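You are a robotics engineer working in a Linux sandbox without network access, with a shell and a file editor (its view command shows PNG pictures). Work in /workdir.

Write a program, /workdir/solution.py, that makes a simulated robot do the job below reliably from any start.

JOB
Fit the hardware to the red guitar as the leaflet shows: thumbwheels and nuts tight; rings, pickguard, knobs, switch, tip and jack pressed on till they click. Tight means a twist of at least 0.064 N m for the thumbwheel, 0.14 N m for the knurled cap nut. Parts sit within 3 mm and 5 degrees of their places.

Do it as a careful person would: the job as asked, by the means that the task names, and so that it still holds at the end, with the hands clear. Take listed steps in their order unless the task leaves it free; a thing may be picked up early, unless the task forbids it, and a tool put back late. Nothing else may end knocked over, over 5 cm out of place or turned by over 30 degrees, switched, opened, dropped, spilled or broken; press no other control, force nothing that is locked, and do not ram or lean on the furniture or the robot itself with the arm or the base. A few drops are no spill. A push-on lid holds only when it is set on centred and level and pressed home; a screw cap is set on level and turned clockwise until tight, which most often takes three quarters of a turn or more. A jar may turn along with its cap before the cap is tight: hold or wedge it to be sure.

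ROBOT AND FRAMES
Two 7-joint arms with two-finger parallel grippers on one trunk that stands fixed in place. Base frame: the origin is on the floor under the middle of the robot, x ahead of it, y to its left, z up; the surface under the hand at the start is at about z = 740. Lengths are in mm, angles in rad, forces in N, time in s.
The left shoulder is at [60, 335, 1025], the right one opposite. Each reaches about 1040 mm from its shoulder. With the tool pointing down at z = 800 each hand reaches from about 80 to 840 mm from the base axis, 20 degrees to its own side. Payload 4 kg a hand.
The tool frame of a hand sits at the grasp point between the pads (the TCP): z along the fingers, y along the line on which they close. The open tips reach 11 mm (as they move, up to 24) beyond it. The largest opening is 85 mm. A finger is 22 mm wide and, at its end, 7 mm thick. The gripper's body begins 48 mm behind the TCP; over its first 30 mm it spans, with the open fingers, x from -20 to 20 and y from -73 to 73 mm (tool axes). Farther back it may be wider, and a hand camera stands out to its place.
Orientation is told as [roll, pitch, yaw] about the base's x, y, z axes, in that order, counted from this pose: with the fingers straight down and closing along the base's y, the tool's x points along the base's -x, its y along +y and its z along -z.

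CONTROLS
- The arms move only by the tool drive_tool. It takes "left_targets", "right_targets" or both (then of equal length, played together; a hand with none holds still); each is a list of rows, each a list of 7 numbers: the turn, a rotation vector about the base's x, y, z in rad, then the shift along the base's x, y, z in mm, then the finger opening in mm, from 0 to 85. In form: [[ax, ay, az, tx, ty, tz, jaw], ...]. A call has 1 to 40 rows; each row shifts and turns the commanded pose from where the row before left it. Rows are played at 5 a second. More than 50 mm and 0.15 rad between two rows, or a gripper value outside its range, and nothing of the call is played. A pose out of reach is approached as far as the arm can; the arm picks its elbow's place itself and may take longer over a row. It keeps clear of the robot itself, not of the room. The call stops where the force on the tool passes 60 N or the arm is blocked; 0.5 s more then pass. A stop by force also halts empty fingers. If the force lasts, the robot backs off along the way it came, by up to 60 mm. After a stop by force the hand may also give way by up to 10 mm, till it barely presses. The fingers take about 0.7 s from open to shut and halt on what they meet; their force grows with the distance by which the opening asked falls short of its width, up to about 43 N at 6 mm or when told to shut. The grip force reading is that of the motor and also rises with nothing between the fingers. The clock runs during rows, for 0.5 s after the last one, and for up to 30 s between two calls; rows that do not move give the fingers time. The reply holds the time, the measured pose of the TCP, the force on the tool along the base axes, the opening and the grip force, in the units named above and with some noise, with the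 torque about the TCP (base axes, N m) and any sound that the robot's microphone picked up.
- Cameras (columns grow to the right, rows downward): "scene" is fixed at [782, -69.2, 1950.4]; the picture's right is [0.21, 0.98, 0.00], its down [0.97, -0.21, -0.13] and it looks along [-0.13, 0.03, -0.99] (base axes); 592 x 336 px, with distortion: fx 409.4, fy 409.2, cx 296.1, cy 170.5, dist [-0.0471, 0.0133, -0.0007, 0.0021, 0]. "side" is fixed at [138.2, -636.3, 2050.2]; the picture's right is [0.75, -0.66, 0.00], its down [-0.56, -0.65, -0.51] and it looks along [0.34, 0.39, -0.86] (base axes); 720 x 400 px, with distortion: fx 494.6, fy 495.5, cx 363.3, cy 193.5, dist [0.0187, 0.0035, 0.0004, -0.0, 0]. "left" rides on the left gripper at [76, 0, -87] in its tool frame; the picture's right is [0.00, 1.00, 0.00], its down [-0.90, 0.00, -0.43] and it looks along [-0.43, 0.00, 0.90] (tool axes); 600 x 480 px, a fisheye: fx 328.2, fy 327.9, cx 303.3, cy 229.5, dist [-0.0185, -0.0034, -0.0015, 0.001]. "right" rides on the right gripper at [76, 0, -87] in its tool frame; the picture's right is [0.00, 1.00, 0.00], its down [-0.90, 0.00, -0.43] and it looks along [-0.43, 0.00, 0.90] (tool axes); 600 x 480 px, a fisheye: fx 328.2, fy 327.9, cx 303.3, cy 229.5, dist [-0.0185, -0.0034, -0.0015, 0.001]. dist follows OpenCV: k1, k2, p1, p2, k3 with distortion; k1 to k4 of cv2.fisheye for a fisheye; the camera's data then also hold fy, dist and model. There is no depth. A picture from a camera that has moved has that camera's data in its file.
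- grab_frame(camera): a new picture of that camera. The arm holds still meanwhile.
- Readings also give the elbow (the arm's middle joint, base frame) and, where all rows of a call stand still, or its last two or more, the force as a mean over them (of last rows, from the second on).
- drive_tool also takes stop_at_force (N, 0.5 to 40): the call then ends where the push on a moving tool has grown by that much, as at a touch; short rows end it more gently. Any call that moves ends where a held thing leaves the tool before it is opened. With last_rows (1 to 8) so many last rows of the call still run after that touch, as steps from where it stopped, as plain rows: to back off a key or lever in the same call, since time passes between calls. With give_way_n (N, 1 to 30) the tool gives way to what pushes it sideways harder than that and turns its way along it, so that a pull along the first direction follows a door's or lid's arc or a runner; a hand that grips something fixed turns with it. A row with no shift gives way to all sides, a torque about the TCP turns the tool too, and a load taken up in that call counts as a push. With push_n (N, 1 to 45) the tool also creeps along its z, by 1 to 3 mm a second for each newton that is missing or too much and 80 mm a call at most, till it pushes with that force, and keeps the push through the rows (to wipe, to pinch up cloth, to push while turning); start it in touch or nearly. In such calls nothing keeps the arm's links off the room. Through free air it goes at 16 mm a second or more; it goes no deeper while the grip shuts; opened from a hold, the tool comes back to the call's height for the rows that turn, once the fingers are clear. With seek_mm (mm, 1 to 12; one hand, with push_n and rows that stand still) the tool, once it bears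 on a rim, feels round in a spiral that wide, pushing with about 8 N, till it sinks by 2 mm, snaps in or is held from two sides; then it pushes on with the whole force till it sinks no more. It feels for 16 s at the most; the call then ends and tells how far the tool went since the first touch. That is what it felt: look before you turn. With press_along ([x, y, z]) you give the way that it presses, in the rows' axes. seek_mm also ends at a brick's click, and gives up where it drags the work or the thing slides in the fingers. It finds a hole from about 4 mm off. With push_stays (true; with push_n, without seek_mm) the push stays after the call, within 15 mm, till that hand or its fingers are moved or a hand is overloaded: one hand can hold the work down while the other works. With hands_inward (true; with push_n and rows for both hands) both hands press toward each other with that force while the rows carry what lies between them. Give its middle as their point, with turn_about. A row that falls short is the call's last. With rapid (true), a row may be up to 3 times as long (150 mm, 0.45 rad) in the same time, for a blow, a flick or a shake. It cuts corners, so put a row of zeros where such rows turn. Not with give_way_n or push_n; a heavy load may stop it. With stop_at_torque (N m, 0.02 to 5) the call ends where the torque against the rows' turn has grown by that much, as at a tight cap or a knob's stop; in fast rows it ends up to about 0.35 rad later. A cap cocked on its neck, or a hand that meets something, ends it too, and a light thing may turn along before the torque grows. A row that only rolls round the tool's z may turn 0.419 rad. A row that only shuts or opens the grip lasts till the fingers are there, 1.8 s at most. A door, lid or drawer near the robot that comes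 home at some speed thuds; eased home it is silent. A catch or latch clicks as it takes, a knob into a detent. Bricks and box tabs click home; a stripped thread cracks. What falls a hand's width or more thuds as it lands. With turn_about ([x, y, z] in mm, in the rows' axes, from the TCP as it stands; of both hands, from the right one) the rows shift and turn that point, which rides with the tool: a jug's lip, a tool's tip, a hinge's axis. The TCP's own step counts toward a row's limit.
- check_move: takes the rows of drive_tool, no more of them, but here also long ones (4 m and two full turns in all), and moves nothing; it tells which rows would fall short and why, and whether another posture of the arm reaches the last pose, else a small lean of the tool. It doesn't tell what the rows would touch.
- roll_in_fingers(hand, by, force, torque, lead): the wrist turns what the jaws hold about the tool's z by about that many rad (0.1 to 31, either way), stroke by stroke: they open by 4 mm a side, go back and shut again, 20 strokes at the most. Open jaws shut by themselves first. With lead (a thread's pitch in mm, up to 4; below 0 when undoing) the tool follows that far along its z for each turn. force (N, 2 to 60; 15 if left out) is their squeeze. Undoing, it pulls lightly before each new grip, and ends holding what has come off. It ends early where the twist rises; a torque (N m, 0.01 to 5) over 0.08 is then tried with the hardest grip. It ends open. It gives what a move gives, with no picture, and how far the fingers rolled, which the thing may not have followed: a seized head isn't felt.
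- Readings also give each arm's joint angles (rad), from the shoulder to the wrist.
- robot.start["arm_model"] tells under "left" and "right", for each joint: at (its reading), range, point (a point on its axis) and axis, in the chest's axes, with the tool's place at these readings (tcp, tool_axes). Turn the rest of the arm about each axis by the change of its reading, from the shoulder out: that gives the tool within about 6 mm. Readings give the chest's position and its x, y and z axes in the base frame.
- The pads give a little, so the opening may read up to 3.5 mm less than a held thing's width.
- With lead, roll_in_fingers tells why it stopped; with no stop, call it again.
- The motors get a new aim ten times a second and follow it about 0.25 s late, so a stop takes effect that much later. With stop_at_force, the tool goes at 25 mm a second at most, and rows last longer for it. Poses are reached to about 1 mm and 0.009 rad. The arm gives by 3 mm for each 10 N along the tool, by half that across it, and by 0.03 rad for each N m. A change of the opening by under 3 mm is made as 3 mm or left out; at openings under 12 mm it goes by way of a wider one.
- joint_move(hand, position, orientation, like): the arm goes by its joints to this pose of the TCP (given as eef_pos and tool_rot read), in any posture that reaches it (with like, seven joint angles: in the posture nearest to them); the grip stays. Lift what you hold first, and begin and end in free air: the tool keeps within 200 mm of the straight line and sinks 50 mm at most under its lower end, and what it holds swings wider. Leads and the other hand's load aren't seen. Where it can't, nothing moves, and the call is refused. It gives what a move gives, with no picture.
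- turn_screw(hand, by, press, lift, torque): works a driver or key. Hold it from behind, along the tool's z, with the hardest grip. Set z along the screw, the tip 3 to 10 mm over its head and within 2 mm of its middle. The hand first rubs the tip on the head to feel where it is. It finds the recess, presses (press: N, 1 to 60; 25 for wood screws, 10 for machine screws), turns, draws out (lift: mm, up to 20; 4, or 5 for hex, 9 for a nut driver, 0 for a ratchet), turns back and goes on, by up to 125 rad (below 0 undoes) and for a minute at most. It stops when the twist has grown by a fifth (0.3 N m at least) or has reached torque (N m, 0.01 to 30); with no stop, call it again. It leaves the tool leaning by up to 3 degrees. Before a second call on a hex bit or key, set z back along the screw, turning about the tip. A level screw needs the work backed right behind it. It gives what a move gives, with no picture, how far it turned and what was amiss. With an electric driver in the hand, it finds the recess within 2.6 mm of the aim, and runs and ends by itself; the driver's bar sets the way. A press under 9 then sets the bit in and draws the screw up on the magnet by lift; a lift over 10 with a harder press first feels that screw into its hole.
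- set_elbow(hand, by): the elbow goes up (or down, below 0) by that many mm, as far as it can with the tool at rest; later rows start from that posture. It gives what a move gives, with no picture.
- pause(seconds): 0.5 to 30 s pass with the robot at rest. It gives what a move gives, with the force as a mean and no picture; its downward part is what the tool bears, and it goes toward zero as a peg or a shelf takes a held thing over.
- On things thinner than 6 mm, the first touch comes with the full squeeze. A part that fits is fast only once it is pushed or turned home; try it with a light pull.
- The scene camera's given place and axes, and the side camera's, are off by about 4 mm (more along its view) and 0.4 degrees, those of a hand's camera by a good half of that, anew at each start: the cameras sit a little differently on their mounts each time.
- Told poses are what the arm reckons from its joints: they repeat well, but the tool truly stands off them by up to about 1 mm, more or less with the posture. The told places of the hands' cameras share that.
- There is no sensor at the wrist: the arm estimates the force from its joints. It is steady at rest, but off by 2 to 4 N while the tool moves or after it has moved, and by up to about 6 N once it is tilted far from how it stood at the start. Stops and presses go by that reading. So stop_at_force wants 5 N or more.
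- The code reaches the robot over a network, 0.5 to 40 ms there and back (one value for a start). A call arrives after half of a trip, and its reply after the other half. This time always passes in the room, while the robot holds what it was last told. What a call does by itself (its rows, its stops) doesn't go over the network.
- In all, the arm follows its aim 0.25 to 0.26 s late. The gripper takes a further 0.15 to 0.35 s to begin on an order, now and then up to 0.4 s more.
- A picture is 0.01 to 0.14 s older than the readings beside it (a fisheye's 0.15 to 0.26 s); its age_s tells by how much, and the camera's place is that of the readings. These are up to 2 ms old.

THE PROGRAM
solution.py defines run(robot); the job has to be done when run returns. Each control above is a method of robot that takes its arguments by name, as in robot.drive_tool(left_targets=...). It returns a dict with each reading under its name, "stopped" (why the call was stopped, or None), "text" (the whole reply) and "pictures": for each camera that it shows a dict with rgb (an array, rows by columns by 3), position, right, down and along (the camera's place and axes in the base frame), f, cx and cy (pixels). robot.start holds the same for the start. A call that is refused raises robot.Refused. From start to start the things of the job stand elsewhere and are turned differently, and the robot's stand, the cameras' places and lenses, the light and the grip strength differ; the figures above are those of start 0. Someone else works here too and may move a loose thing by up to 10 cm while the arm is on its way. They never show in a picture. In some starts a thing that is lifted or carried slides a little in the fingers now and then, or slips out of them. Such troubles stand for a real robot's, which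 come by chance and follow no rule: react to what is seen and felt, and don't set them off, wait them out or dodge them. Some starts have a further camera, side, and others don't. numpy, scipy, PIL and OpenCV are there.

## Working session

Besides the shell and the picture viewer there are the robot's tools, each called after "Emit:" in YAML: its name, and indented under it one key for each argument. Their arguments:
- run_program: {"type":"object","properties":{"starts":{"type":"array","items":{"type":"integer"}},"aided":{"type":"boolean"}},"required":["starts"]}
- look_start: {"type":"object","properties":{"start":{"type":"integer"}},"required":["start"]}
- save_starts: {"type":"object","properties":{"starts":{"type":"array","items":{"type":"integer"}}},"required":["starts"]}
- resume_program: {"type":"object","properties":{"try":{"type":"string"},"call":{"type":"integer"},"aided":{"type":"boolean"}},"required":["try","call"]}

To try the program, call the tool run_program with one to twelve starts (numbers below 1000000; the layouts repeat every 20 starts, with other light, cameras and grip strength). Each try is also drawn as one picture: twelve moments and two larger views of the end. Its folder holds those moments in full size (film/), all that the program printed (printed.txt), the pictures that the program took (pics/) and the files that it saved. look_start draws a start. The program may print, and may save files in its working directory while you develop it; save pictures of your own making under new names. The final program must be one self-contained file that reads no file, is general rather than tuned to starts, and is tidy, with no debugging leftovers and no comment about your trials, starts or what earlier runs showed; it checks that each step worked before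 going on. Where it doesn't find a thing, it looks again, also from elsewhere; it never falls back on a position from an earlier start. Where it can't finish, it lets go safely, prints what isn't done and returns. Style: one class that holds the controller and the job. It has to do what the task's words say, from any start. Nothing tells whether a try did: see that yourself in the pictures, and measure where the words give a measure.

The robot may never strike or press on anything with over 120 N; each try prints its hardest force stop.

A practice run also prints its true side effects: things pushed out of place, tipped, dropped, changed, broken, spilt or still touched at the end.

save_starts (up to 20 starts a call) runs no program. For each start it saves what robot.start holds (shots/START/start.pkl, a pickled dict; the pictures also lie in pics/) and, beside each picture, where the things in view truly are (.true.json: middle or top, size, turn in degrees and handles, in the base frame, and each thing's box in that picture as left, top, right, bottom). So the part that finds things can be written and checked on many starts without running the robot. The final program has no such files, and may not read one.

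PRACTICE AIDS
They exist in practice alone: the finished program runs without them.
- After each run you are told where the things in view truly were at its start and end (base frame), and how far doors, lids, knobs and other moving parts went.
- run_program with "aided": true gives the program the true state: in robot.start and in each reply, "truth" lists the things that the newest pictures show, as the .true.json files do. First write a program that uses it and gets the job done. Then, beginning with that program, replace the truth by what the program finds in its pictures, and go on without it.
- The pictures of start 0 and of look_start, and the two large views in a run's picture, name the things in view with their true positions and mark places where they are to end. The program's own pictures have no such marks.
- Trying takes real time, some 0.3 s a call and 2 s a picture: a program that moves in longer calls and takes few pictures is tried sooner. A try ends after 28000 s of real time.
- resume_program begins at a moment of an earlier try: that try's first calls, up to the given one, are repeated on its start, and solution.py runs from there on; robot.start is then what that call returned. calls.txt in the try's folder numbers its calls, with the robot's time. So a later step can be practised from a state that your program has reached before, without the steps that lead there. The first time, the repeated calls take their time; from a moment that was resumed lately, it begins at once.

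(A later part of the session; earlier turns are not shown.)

```bash
cd /workdir && sed -n 520,1030p solution.py
```

```text
NECK_POCKET = oblong(58, 62, -144, 0)
POSTS = [disc(d, 0, high, "gold", (0, 1), x, side * y)
         for d, high, x, y in ((5.1, 22.8, 70, 37), (5.9, 20, 116, 41)) for side in (1, -1)]
PEGS = [disc(4.8, 0, 6, "gold", (0, 0.7), x, -77) for x in (-109, -36)]
GUITAR_OUTLINE = np.array([
    (-172, -28), (-164, -45), (-161, -56), (-164, -67), (-176, -90), (-171, -108), (-157, -120), (-140, -125),
    (-120, -128), (-51, -121), (-27, -122), (-5, -129), (59, -154), (85, -160), (110, -160), (139, -154), (166, -138),
    (183, -118), (196, -93), (202, -69), (205, -32), (205, 5), (201, 52), (188, 94), (175, 118), (158, 138),
    (135, 152), (105, 160), (72, 158), (53, 151), (0, 123), (-29, 117), (-60, 119), (-119, 134), (-145, 134),
    (-180, 124), (-200, 113), (-209, 103), (-210, 89), (-207, 78), (-200, 69), (-182, 59), (-174, 49)], float)
INSET = GUITAR_OUTLINE - 8 * unit(GUITAR_OUTLINE)
WALLS = [model([prism(np.vstack([GUITAR_OUTLINE[[i - 1, i]], INSET[[i, i - 1]]]), -BODY, -2)], spacing=20)
         for i in range(len(GUITAR_OUTLINE))]
FIXTURES = [model([solid]) for solid in POSTS + PEGS + [prism(hole, -0.5, 0, "black") for hole in CAVITIES.values()]]


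def guitar_model(covered=()):
    """The edges of the bare body that stay in sight while the named parts cover their cavities."""
    rims = [(outline, 0, 1, None) for name, outline in CAVITIES.items() if name not in covered]
    return model(POSTS + PEGS, rims, 2.5)


# The gripper, in the tool frame

SIDEWAYS = frame(axes=[[1, 0, 0], [0, 0, -1], [0, 1, 0]])
EDGEWAYS = frame(axes=[[0, 0, 1], [1, 0, 0], [0, 1, 0]])


def fingertip(opening):
    """How far the fingers reach beyond the tool's centre point at an opening."""
    return np.sqrt(56.8 ** 2 - (opening / 2 - 5.5) ** 2) - 32


def pads(opening):
    outline = oblong(22, 37.5, 0, fingertip(opening) - 18.75, (0, 5, 5, 0))
    return [prism(outline, y, y + 6.55, "black", at=SIDEWAYS) for y in (opening / 2, -opening / 2 - 6.55)]


def linkage(opening):
    """Solids that enclose the gripper behind its pads."""
    y, z = opening / 2, fingertip(opening)
    profiles = [
        (8, [(y + 6, z - 5), (y + 10, z - 6), (y + 14, z - 14), (y + 15, z - 40), (y + 6, z - 40)]),
        (14, [(y + 1, z - 38), (y + 9, z - 37), (y + 30, z - 43), (y + 34, z - 52), (y + 1, z - 52)]),
        (20, [(y + 3, z - 53), (y + 15, z - 53), (22, -77), (6, -77)]),
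        (14, [(y + 20, z - 45), (y + 33, z - 46), (74, z - 72), (72, -95), (20, -95)]),
    ]
    solids = [prism(oblong(62, 84), -80, -64), prism(circle(90, corners=12), -150, -80)]
    for half, profile in profiles:
        for side in (1, -1):
            solids.append(prism(hull_of(np.multiply(profile, (side, 1))), -half, half, at=EDGEWAYS))
    return solids


def gripper_shade(view, hand_pose, opening):
    """Marks the pixels of a hand camera's view that neither the gripper nor the picture's rim spoils."""
    rows, columns = view.clear.shape
    clear = np.zeros((rows, columns), np.uint8)
    cv2.circle(clear, tuple(int(c) for c in view.centre), int(view.focal[0] * 0.99), 1, -1)
    cv2.rectangle(clear, (0, 0), (columns - 1, rows - 1), 0, 3)
    for solid in pads(opening) + linkage(opening):
        rim = along_outline(solid.outline, 3)[0]
        points = np.vstack([carry(solid.at, np.c_[rim, np.full(len(rim), z)])
                            for z in np.linspace(solid.low, solid.high, 5)] + [solid.corners])
        points = carry(hand_pose, points)
        points = points[carry(view.into, points)[:, 2] > 3]
        if len(points):
            cv2.fillConvexPoly(clear, cv2.convexHull(np.round(project(view, points)).astype(np.int32)), 0)
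    view.clear = cv2.erode(clear, np.ones((5, 5), np.uint8))


def camera_mount(views, told, opening):
    """Where a hand's camera truly sits, from the finger pads in several of its pictures."""
    view = SimpleNamespace(**vars(views[0]))
    view.image = np.median([v.image for v in views], 0).astype(np.float32)
    view.clear = np.ones_like(view.clear)
    place_view(view, told)
    shape = model(pads(opening), spacing=1.5)
    shape.edges[:, 12] = 0
    shape.edges = shape.edges[shape.edges[:, 2] > fingertip(opening) - 34]
    lever = np.eye(6)
    lever[3:, :3] = np.cross(told[:3, 3] - shape.middle, np.eye(3)).T
    spread = lever @ np.diag(np.repeat([0.004, 3.0], 3) ** 2) @ lever.T
    error, share = max((fit(shape, frame((x, y, 0)), [view, view], spread, (8, 5, 3, 2, 2), expected=np.eye(4))
                        for x in (-4, 0, 4) for y in (-3, 0, 3)), key=lambda result: result[1])
    return inverse(error) @ told, share


# Colours, as the logarithms of red over green, of blue over green and of green, counted from the table's.
# Each tint is a chain of colours, from shade to glare, with the tolerance around it.

TINTS = {
    "table": ([(0.0, 0.0, -1.1), (0.0, 0.0, 0.22), (0.07, 0.04, 0.36)], (0.04, 0.04, 0.1)),
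    "wood": ([(0.4, -0.14, -0.9), (0.37, -0.1, -0.15), (0.33, -0.05, 0.05), (0.3, -0.02, 0.1)], (0.032, 0.05, 0.1)),
    "red": ([(1.2, 0.14, -1.7), (1.45, 0.14, -1.3), (0.9, 0.14, -0.7), (0.55, 0.14, -0.22), (0.42, 0.14, 0.0)],
            (0.06, 0.06, 0.2)),
    "gold": ([(0.55, -0.9, -0.9), (0.38, -0.6, -0.3), (0.2, -0.55, -0.4), (0.33, -0.55, 0.15), (0.22, -0.2, 0.3),
              (0.2, 0.12, 0.4)], (0.08, 0.15, 0.2)),
    "black": ([(0.3, 0.0, -1.6), (0.15, 0.05, -1.4), (0.22, 0.11, -0.9), (0.21, 0.13, -0.45)], (0.08, 0.08, 0.2)),
    "steel": ([(0.21, 0.11, -0.5), (0.21, 0.12, 0.45)], (0.07, 0.07, 0.15)),
    "cream": ([(0.27, -0.09, -0.25), (0.25, -0.05, 0.15), (0.21, 0.12, 0.45), (0.21, 0.1, 0.1)], (0.05, 0.07, 0.12)),
    "mirror": ([(0.05, 0.0, -0.7), (0.22, 0.08, -0.6), (0.21, 0.12, 0.45)], (0.1, 0.1, 0.2)),
    "bore": ([(0.3, 0.0, -1.6), (0.22, 0.1, -0.5), (0.5, -0.8, -1.2), (0.35, -0.5, -0.5)], (0.1, 0.15, 0.2)),
    "orange": ([(0.75, -0.9, -0.9), (0.58, -0.85, -0.25), (0.54, -0.55, 0.05), (0.3, -0.3, 0.15)], (0.08, 0.17, 0.2)),
}
GLARE = (0.21, 0.12, 0.42)
KNOWN = 1  # the place in the table of tints that speaks neither for nor against any paint
PAINTS = list(TINTS) + ["thing", "raised"]
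TINT_LOW, TINT_STEP, TINT_STEPS = np.array([-0.5, -1.4, -2.2]), np.array([0.0125, 0.02, 0.1]), (170, 100, 32)


def tint_table():
    """For every colour, how well it suits each paint; "thing" is whatever isn't table, board or guitar."""
    colours = TINT_LOW + TINT_STEP * (np.indices(TINT_STEPS).reshape(3, -1).T + 0.5)
    suits = []
    for chain, tolerance in TINTS.values():
        points, chain = colours / tolerance, np.divide(chain, tolerance)
        off = np.inf
        for start, way in zip(chain, np.diff(chain, axis=0)):
            along = np.clip((points - start) @ way / (way @ way), 0, 1)
            off = np.minimum(off, np.sum((points - start - along[:, None] * way) ** 2, 1))
        suits.append(np.exp(-0.5 * off))
    suits = np.array(suits).T
    ground = suits[:, :3] / (suits[:, :3].sum(1) + 0.4 * suits[:, 3:].max(1) + 0.03)[:, None]
    thing = 1 - ground.sum(1, keepdims=True)
    table = np.c_[ground, thing * np.sqrt(suits[:, 3:]), thing, thing[:, 0] + ground[:, 2]]
    table[KNOWN] = 0.4
    return np.round(255 * table).astype(np.uint8).T.reshape(len(PAINTS), -1)


TINT_TABLE = tint_table()


def read_tints(view):
    """Gives each pixel of a view its place in the table of tints."""
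    red, green, blue = np.moveaxis(np.log(view.image + 12), -1, 0)
    colours = np.dstack([red - green, blue - green, green])
    table = (view.clear > 0) & (colours[..., 0] < -0.1) & (colours[..., 1] < 0.02) & (green > 4.3)
    colours -= np.median(colours[table], 0) if table.sum() > 1500 else (-0.2, -0.14, 5.25)
    colours[view.image.min(2) > 232] = GLARE
    steps = np.clip((colours - TINT_LOW) / TINT_STEP, 0, np.subtract(TINT_STEPS, 1)).astype(int)
    view.tints = np.ravel_multi_index(np.moveaxis(steps, -1, 0), TINT_STEPS).astype(np.float32)
    view.tints[view.clear == 0] = 0


def tints_at(view, points):
    """The places in the table of tints of what a view shows at some points; nought where it shows nothing."""
    return sample(view.tints, project(view, points), False).astype(int)


def suit(paint, tints):
    return TINT_TABLE[PAINTS.index(paint)][tints] / np.float32(255)


# Finding things. A site holds views with all that is known struck out, cells with the heights of the firm
# ground and of the tops of all things, and the shapes and poses of the others that may hide a part.

FAINT = 0.035  # a reading less sure than this is of nothing
PLAIN_UNDERSIDE = ("tailpiece bar", "pickguard")  # the shapes of these tell when they lie upside down


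def middle_of(thing):
    return carry(thing.pose, SHAPES[thing.name].middle)


def holds(thing, point):
    """Whether a point lies inside a part."""
    point = carry(inverse(thing.pose), point)
    return any(not solid.hole and np.all(solid.normals @ point < solid.offsets + 2)
               for solid in SHAPES[thing.name].solids)


def turned_over(name, pose):
    middle = SHAPES[name].middle
    return pose @ frame(middle, turn((PI, 0, 0))) @ frame(-middle)


def grid(low, high, step):
    """Cells over a stretch of the table, their rows along x."""
    x, y = np.meshgrid(np.arange(low[0], high[0], step), np.arange(low[1], high[1], step), indexing="ij")
    return SimpleNamespace(low=np.array(low[:2], float), step=step, places=np.dstack([x, y]), shape=x.shape)


def fill(image, cells, outline, value):
    corners = np.round((np.asarray(outline)[:, 1::-1] - cells.low[::-1]) / cells.step * 16).astype(np.int32)
    cv2.fillPoly(image, [corners], float(value), shift=4)
    return image


def look_up(image, cells, points):
    return sample(image, (points[..., 1::-1] - cells.low[::-1]) / cells.step, False)


def chart(views, cells, z, paints, reach=1.3, ground=None):
    """For each paint, how well the views agree that the cells show it at a height, where no ground hides them."""
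    points = np.dstack([cells.places, np.broadcast_to(z, cells.shape)]).reshape(-1, 3)
    sums, weights = np.zeros((len(paints), len(points))), np.zeros(len(points))
    for view in views:
        to = points - view.pose[:3, 3]
        near = np.flatnonzero(to[:, 0] ** 2 + to[:, 1] ** 2 < (reach * to[:, 2]) ** 2)
        for rise in () if ground is None else (12, 24, 34):
            passed = points[near] + rise * to[near] / to[near, 2:]
            near = near[passed[:, 2] > look_up(ground, cells, passed)]
        tints = tints_at(view, points[near])
        weight = (tints > 0) * (200 / np.linalg.norm(to[near], axis=1)) ** 2
        weights[near] += weight
        for total, paint in zip(sums, paints):
            total[near] += weight * np.log(0.1 + 0.9 * suit(paint, tints))
    agreed = (np.exp(sums / np.maximum(weights, 1e-9)) - 0.1) / 0.9
    return np.where(weights > 0, agreed, np.nan).astype(np.float32).reshape(-1, *cells.shape)


def correlate(image, kernel):
    return cv2.filter2D(np.nan_to_num(image), -1, kernel.astype(np.float32), borderType=cv2.BORDER_CONSTANT)


def find_guitar(views, shape):
    """The guitar's pose, from its red outline and its cavities, and the share of its edges that were found."""
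    cells = grid((200, -600), (1100, 600), 4)
    red, = chart(views, cells, TABLE + BODY, ["red"], 2.0)
    around = grid((-260, -260), (261, 261), 4)
    guesses = []
    for yaw in np.arange(0, 2 * PI, PI / 40):
        axes = turn((0, 0, yaw))[:2, :2].T
        body = fill(np.zeros(around.shape), around, GUITAR_OUTLINE @ axes, 1)
        kernel = 2 * body - cv2.dilate(body, np.ones((13, 13)))
        for outline in CAVITIES.values():
            fill(kernel, around, outline @ axes, -1)
        scores = correlate(red - 0.4, kernel)
        guesses.append((scores.max(), level(*cells.places.reshape(-1, 2)[scores.argmax()], TABLE + BODY, yaw)))
    guess = max(guesses, key=lambda g: g[0])[1]
    views = best_views(views, guess[:3, 3], 3, False)
    return max((fit(shape, guess @ level(x, y, 0), views, (0.002, 0.002, 0.06, 8, 8, 0.5), (12, 8, 5, 3, 2, 2))
                for x, y in ((0, 0), (5, 5), (5, -5), (-5, 5), (-5, -5))), key=lambda result: result[1])


def best_views(views, point, count, inside=True):
    """The nearest views that show a point."""
    showing = [v for v in views if not inside or tints_at(v, np.reshape(point, (1, 3)))[0] > 0]
    return sorted(showing, key=lambda v: length(v.pose[:3, 3] - point))[:count]


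def blobs(mask, least):
    count, labels, stats, _ = cv2.connectedComponentsWithStats(mask.astype(np.uint8), connectivity=4)
    return [labels == i for i in range(1, count) if stats[i, cv2.CC_STAT_AREA] >= least]


def round_patch(size):
    return cv2.getStructuringElement(cv2.MORPH_ELLIPSE if size > 4 else cv2.MORPH_RECT, (size, size))


def opened(mask, size):
    return cv2.morphologyEx(mask.astype(np.uint8), cv2.MORPH_OPEN, round_patch(size)) > 0


def find_boards(views, cells):
    """The outlines of the wooden boards that the parts are laid out on."""
    wood, = chart(views, cells, TABLE + BOARD, ["wood"])
    outlines = []
    for blob in blobs(opened(wood > 0.5, 3), 12000 / cells.step ** 2):
        middle, size, angle = cv2.minAreaRect(cells.places[blob].astype(np.float32))
        outlines.append(cv2.boxPoints((middle, np.add(size, 2 * cells.step), angle)).astype(float))
    return outlines


def from_above(shape, pose, step):
    """Points all over what a part shows from above, and the numbers of their paints."""
    middle, solids = carry(pose, shape.middle), shape.solids + shape.marks
    places = grid(middle - shape.radius, middle + shape.radius, step).places.reshape(-1, 2)
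    eye, rays = middle + 4000 * UP, unit(np.c_[places - middle[:2], np.full(len(places), -4000)])
    depth, which = cast(solids, carry(inverse(pose), eye), rays @ pose[:3, :3])
    met = which >= 0
    return eye + rays[met] * depth[met, None], np.array([PAINTS.index(solid.paint) for solid in solids])[which[met]]


def pattern(name, lean):
    """What a part that lies at some tilt shows from above."""
    shape = SHAPES[name]
    rest = frame(axes=turn(lean * shape.long))
    rest[:3, 3] = -np.r_[carry(rest, shape.middle)[:2], carry(rest, shape.skin)[:, 2].min()]
    step = 1.5 if shape.radius < 30 else 3.0
    points, paints = from_above(shape, rest, step)
    repeats = KINDS[name].repeats if lean in (0, PI) else 2 * PI
    yaws = np.linspace(0, repeats, max(1, round(repeats * max(shape.radius, 25) / 7)), endpoint=False)
    return SimpleNamespace(name=name, rest=rest, places=points[:, :2], paints=paints, yaws=yaws,
                           area=len(paints) * step ** 2, layer=int(points[:, 2].mean() > 13))


PATTERNS = [pattern(name, lean) for name in SHAPES for lean in KINDS[name].lies]


def guesses(blob, names, evidence, cells, ground, beyond):
    """The poses of parts that best explain a blob in the charts, the best first.

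    Their middles lie within the blob or, where it may show just a piece of a part, up to some way beyond."""
    area = blob.sum() * cells.step ** 2
    hull = fill(np.zeros(cells.shape, np.uint8), cells, hull_of(cells.places[blob]), 1)
    middles = np.argwhere(cv2.dilate(hull, round_patch(2 * round(beyond / cells.step) + 1)))
    stride = int(np.sqrt(len(middles) / (2000 if beyond else 500))) + 1
    middles = middles[~np.any(middles % stride, 1)]
    numbers, found = (middles @ (cells.shape[1], 1))[:, None], []
    for shown in PATTERNS:
        if shown.name in names and (beyond or 0.12 * area < shown.area < 1.8 * area):
            turned = (shown.places @ (1, 1j) / cells.step) * np.exp(1j * shown.yaws)[:, None]
            offsets = (np.round(turned.real) + shown.paints * cells.shape[0]) * cells.shape[1] + np.round(turned.imag)
            scores = np.array([evidence[shown.layer].take(numbers + offset, mode="clip").mean(1)
                               for offset in offsets.astype(int)])
            for half in np.array_split(np.arange(len(scores)), 2 if shown.yaws[-1] > PI else 1):
                yaw, middle = np.unravel_index(scores[half].argmax(), scores[half].shape)
                cell = tuple(middles[middle])
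                found.append(SimpleNamespace(
                    name=shown.name, gain=scores[half].max() * shown.area,
                    pose=level(*cells.places[cell], ground[cell], shown.yaws[half[yaw]]) @ shown.rest))
    return sorted(found, key=lambda guess: -guess.gain)


def likeness(shape, pose, views, others=()):
    """How well pictures show a model's paints within its outline, and something else around it."""
    inner, outer = [], []
    for view in views:
        pixels = project(view, carry(pose, shape.skin))
        low, high = pixels.min(0) - 7, pixels.max(0) + 7
        stride = max(1.0, np.sqrt(np.prod(high - low) / 2500))
        pixels = grid(low, high, stride).places
        tints = sample(view.tints, pixels, False).astype(int)
        rays, eye = rays_of(view, pixels.reshape(-1, 2)), view.pose[:3, 3]
        solids = shape.solids + shape.marks
        depth, which = cast(solids, carry(inverse(pose), eye), rays @ pose[:3, :3])
        for other, at in others:
            met = cast(other.solids, carry(inverse(at), eye), rays @ at[:3, :3])[0]
            tints[(met < depth).reshape(tints.shape)] = 0
        which = which.reshape(tints.shape)
        apart = stride * cv2.distanceTransform((which < 0).astype(np.uint8), cv2.DIST_L2, 3)
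        outer.append(1 - suit("thing", tints[(apart > 2) & (apart < 5 + stride) & (tints > 0)]))
        for number, solid in enumerate(solids):
            inner.append(suit(solid.paint, tints[(which == number) & (tints > 0)]))
    inner, outer = np.concatenate(inner), np.concatenate(outer)
    return (inner.mean(), outer.mean()) if min(len(inner), len(outer)) > 20 else (0.0, 0.0)


def find_ground(views, cells, guitar):
    """The heights of the table and its boards (-inf beside it) and of the big things that are no part of the job."""
    table, raised, red = chart(views, cells, TABLE + 2, ["table", "raised", "red"], 1.7)
    ground = np.full(cells.shape, -np.inf, np.float32)
    fill(ground, cells, hull_of(cells.places[opened(table > 0.5, 7)]), TABLE)
    for outline in find_boards(views, cells):
        fill(ground, cells, outline, TABLE + BOARD)
    body = fill(np.zeros(cells.shape), cells, carry(guitar, np.pad(GUITAR_OUTLINE, ((0, 0), (0, 1)))), 1)
    raised = (raised > 0.5) & (ground == TABLE) & (cv2.dilate(body, np.ones((13, 13))) == 0)
    raised = cv2.medianBlur(raised.astype(np.uint8), 5)
    clutter, free = np.zeros(cells.shape, np.float32), ground > 0
    for blob in blobs(opened(raised, round(80 / cells.step)), 1):
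        blob = blob.astype(np.uint8)
        for _ in range(round(30 / cells.step)):
            blob = cv2.dilate(blob, None) & raised
        if np.nanmean(red[blob > 0]) < 0.05:
            rise = np.minimum(6 + 1.2 * cells.step * cv2.distanceTransform(blob, cv2.DIST_L2, 3), 45) * blob
            free &= ~opened(blob, round(30 / cells.step))
        else:
            rise = leaflet_rise(cells, hull_of(cells.places[blob > 0]), guitar[:2, 3])
            free &= rise == 0
        clutter = np.maximum(clutter, (TABLE + rise) * (rise > 0))
    return ground, clutter, free


def leaflet_rise(cells, footprint, guitar):
    """How high the leaflet stands: it leans back from the edge that faces the guitar."""
    corners = cv2.approxPolyDP(footprint, 8, True)[:, 0]
    sides = list(zip(corners, np.roll(corners, -1, 0)))
    start, end = min(sides, key=lambda side: length((side[0] + side[1]) / 2 - guitar) - length(side[1] - side[0]))
    way = unit(end - start)
    back = way[::-1] * (1, -1) * np.sign(way[::-1] * (1, -1) @ (start - guitar))
    along, behind = (cells.places - start) @ way, (cells.places - start) @ back
    reach = ((footprint - start) @ way)[(footprint - start) @ back < 60]
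    within = (along > reach.min() - 4) & (along < reach.max() + 4) & (behind < 290)
    return np.clip(2.2 * (behind + 4), 0, 285) * within


def rests(shape, pose, site):
    """The poses near a given one in which a part may rest on other things, or on the ground just beside them."""
    middle = carry(pose, shape.middle)
    skin = carry(pose, shape.skin) - middle
    leans = np.clip(14 / shape.radius, 0.3, 0.8) * np.linspace(-1, 1, 21)
    turns = Rotation.from_rotvec([(x, y, 0) for x in leans for y in leans]).as_matrix()
    points, found = skin @ turns.transpose(0, 2, 1) + middle * (1, 1, 0), {}
    for floor in (site.tops, cv2.erode(site.ground, round_patch(7))):
        heights = (look_up(floor, site.cells, points) - points[..., 2]).max(1).astype(np.float32).reshape(21, 21)
        heights += 0.3 * np.hypot(*np.meshgrid(leans, leans))
        lowest = np.pad((heights == cv2.erode(heights, np.ones((7, 7))))[1:-1, 1:-1], 1).ravel()
        for i in sorted(np.flatnonzero(lowest), key=heights.take)[:2] + [len(turns) // 2]:
            found[i, round(heights.take(i))] = frame((*middle[:2], heights.take(i)), turns[i]) @ frame(-middle) @ pose
    return list(found.values())


def edge_shares(shape, pose, views, others):
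    """The share of a model's edges that the views show, and that of its marks in the view that shows them best."""
    found, worth, marks = 0.0, 1e-6, []
    least_facing = 0.1 if len(shape.marks) > 5 else 0.4  # a row of marks shows even at a grazing angle
    for view in views:
        edges = seek_edges(shape, pose, view, 2, others)
        hit, mark = edges.found * np.exp(-0.5 * edges.offset ** 2), edges.mark
        found, worth = found + hit[~mark] @ edges.worth[~mark], worth + edges.worth[~mark].sum()
        facing = unit(view.pose[:3, 3] - edges.points) @ pose[:3, :3] * shape.edges[edges.index, 6:9]
        mark &= facing.sum(1) > least_facing
        if mark.sum() > 6:
            marks.append(hit[mark].mean())
    return found / worth, max(marks, default=None)


def bore_odds(name, pose, views):
    """What it says for a round part's pose that views of its underside do or don't show the dark bore."""
    contrasts = []
    bore = next((mark for mark in SHAPES[name].marks if mark.paint == "bore" and mark.low < 0), None)
    for view in views if bore and not KINDS[name].repeats else ():
        if unit(view.pose[:3, 3] - pose[:3, 3]) @ pose[:3, 2] < -0.3:
            rim = np.pad(bore.outline, ((0, 0), (0, 1)))
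            pixels = project(view, carry(pose, np.vstack([0.35 * rim, 1.55 * rim])))
            if sample(view.clear, pixels, False).all():
                light = sample(view.image, pixels + grid((-2, -2), (2.1, 2.1), 1).places.reshape(-1, 1, 2)).sum(2) + 20
                inner, outer = np.split(light, 2, axis=1)
                contrasts.append(np.log(np.sort(outer, axis=1)[:, 1] / inner.mean(1)).max())
    return np.interp(max(contrasts), (0.06, 0.16), (0.5, 2.5)) if contrasts else 1.0


def close_to(shape, pose, things):
    """Those of some shapes with their poses that are close enough to a part to hide it."""
    middle = carry(pose, shape.middle)
    return [(other, at) for other, at in things
            if length(carry(at, other.middle) - middle) < other.radius + shape.radius + 30]


def examine(name, pose, site):
    """A part fitted to a site's views from a guessed pose, with how sure that is."""
    shape = SHAPES[name]
    views, others = best_views(site.views, carry(pose, shape.middle), 4), close_to(shape, pose, site.others)
    if not views:
        return SimpleNamespace(name=name, pose=pose, sure=0.0)
    pose, _ = fit(shape, pose, views, (0.05, 0.05, 0.2, 6, 6, 1.5), (7, 5, 3, 2, 2), others)
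    share, marks = edge_shares(shape, pose, views, others)
    inside, around = likeness(shape, pose, views, others)
    skin = carry(pose, shape.skin)
    nearby = skin + np.array([(4, 4, 0), (4, -4, 0), (-4, 4, 0), (-4, -4, 0)])[:, None]
    sunk = np.percentile(look_up(site.ground, site.cells, nearby).min(0) - skin[:, 2], 92)
    afloat = (skin[:, 2] - look_up(site.tops, site.cells, nearby).max(0)).min()
    gap = max(sunk * max(sunk / 4, 1), afloat, 0)
    usual = np.interp(tilt_of(pose), (0.1, 0.5, 1.6, 2.6), (1, 0.85, 0.8, 1 if name in PLAIN_UNDERSIDE else 0.6))
    marked = 1 if marks is None else np.interp(marks, (0, 0.25, 1), (0.45, 0.975, 1.65))
    sure = share * inside * around * usual * marked / (1 + (gap / 5) ** 2)
    return SimpleNamespace(name=name, pose=pose, sure=float(sure))


def surest_first(readings):
    return sorted(readings, key=lambda reading: -reading.sure)


def polished(readings, site):
    """Some weak readings, the surest first, with what examining the surest of them from poses nearby brings."""
    def is_new(reading):
        return all(farthest(carry(reading.pose, 20 * np.eye(3)), carry(pose, 20 * np.eye(3))) > 3 for pose in tried)

    readings, tried = surest_first(readings), []
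    while len(tried) < 4 and readings[0].sure < 0.3 and (best := next(filter(is_new, readings), None)):
        tried.append(best.pose)
        middle, ways = middle_of(best), (*np.eye(3), *-np.eye(3))
        changes = [frame(middle + 5 * way) for way in ways] + [frame(middle, turn(0.3 * way)) for way in ways]
        readings = surest_first(readings + [examine(best.name, change @ frame(-middle) @ best.pose, site)
                                            for change in changes])
    return readings


def variants(reading, site):
    """Other poses that a part may have which was read in some pose: the other way round, or at rest near it."""
    pose, middle, turns = reading.pose, middle_of(reading), []
    if tilt_of(pose) > 0.7 or KINDS[reading.name].repeats > PI:
        turns.append(PI * UP)
    if PI in KINDS[reading.name].lies and abs(pose[2, 2]) > 0.7:
        turns += [PI * unit(axis * (1, 1, 0)) for axis in pose[:3, :1 + (KINDS[reading.name].repeats > PI)].T]
    return [frame(middle, turn(by)) @ frame(-middle) @ pose for by in turns] + rests(SHAPES[reading.name], pose, site)


def every_way(name, middle, site):
    """Poses in which a part may lie at a place, turned in all manner of ways."""
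    place = (*middle[:2], look_up(site.ground, site.cells, middle[None])[0])
    return [level(*place, yaw) @ shown.rest for shown in PATTERNS if shown.name == name
            for yaw in all_round(min(len(shown.yaws), 8))]


def settled(name, pose):
    """A fitted pose made exact where the part evidently lies on a flat top."""
    shape, tilt = SHAPES[name], tilt_of(pose)
    lean = min(KINDS[name].lies, key=lambda lean: abs(lean - tilt))
    if abs(lean - tilt) * shape.radius < 2.5:
        middle = carry(pose, shape.middle)
        pose = frame(middle, turn(unit(np.cross(UP, pose[:3, 2])) * (lean - tilt))) @ frame(-middle) @ pose
    gap = min((carry(pose, shape.skin)[:, 2].min() - TABLE - z for z in (0, BOARD, BODY)), key=abs)
    return shifted(pose, -gap * UP) if abs(gap) < 2.5 else pose


def explained(view, things, name):
    """A view that says nothing where it shows some known things, unless a named part's colour lies over them."""
    view, seen = SimpleNamespace(**vars(view)), view.tints.astype(int)
    view.tints = view.tints.copy()
    paint = max(SHAPES[name].solids, key=lambda solid: solid.radius).paint if name else "table"
    for shape, pose in things:
        if unit(carry(view.into, carry(pose, shape.middle)))[2] > 0.3:
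            outline = cv2.convexHull(np.round(project(view, carry(pose, shape.skin))).astype(np.int32))
            mask = cv2.polylines(cv2.fillConvexPoly(np.zeros_like(view.clear), outline, 1), [outline], True, 1, 5)
            inside = np.flatnonzero(mask * seen)
            tints = seen.take(inside)
            own = np.max([suit(solid.paint, tints) for solid in shape.solids + shape.marks], 0)
            view.tints.put(inside[suit(paint, tints) < own + 0.3], KNOWN)
```

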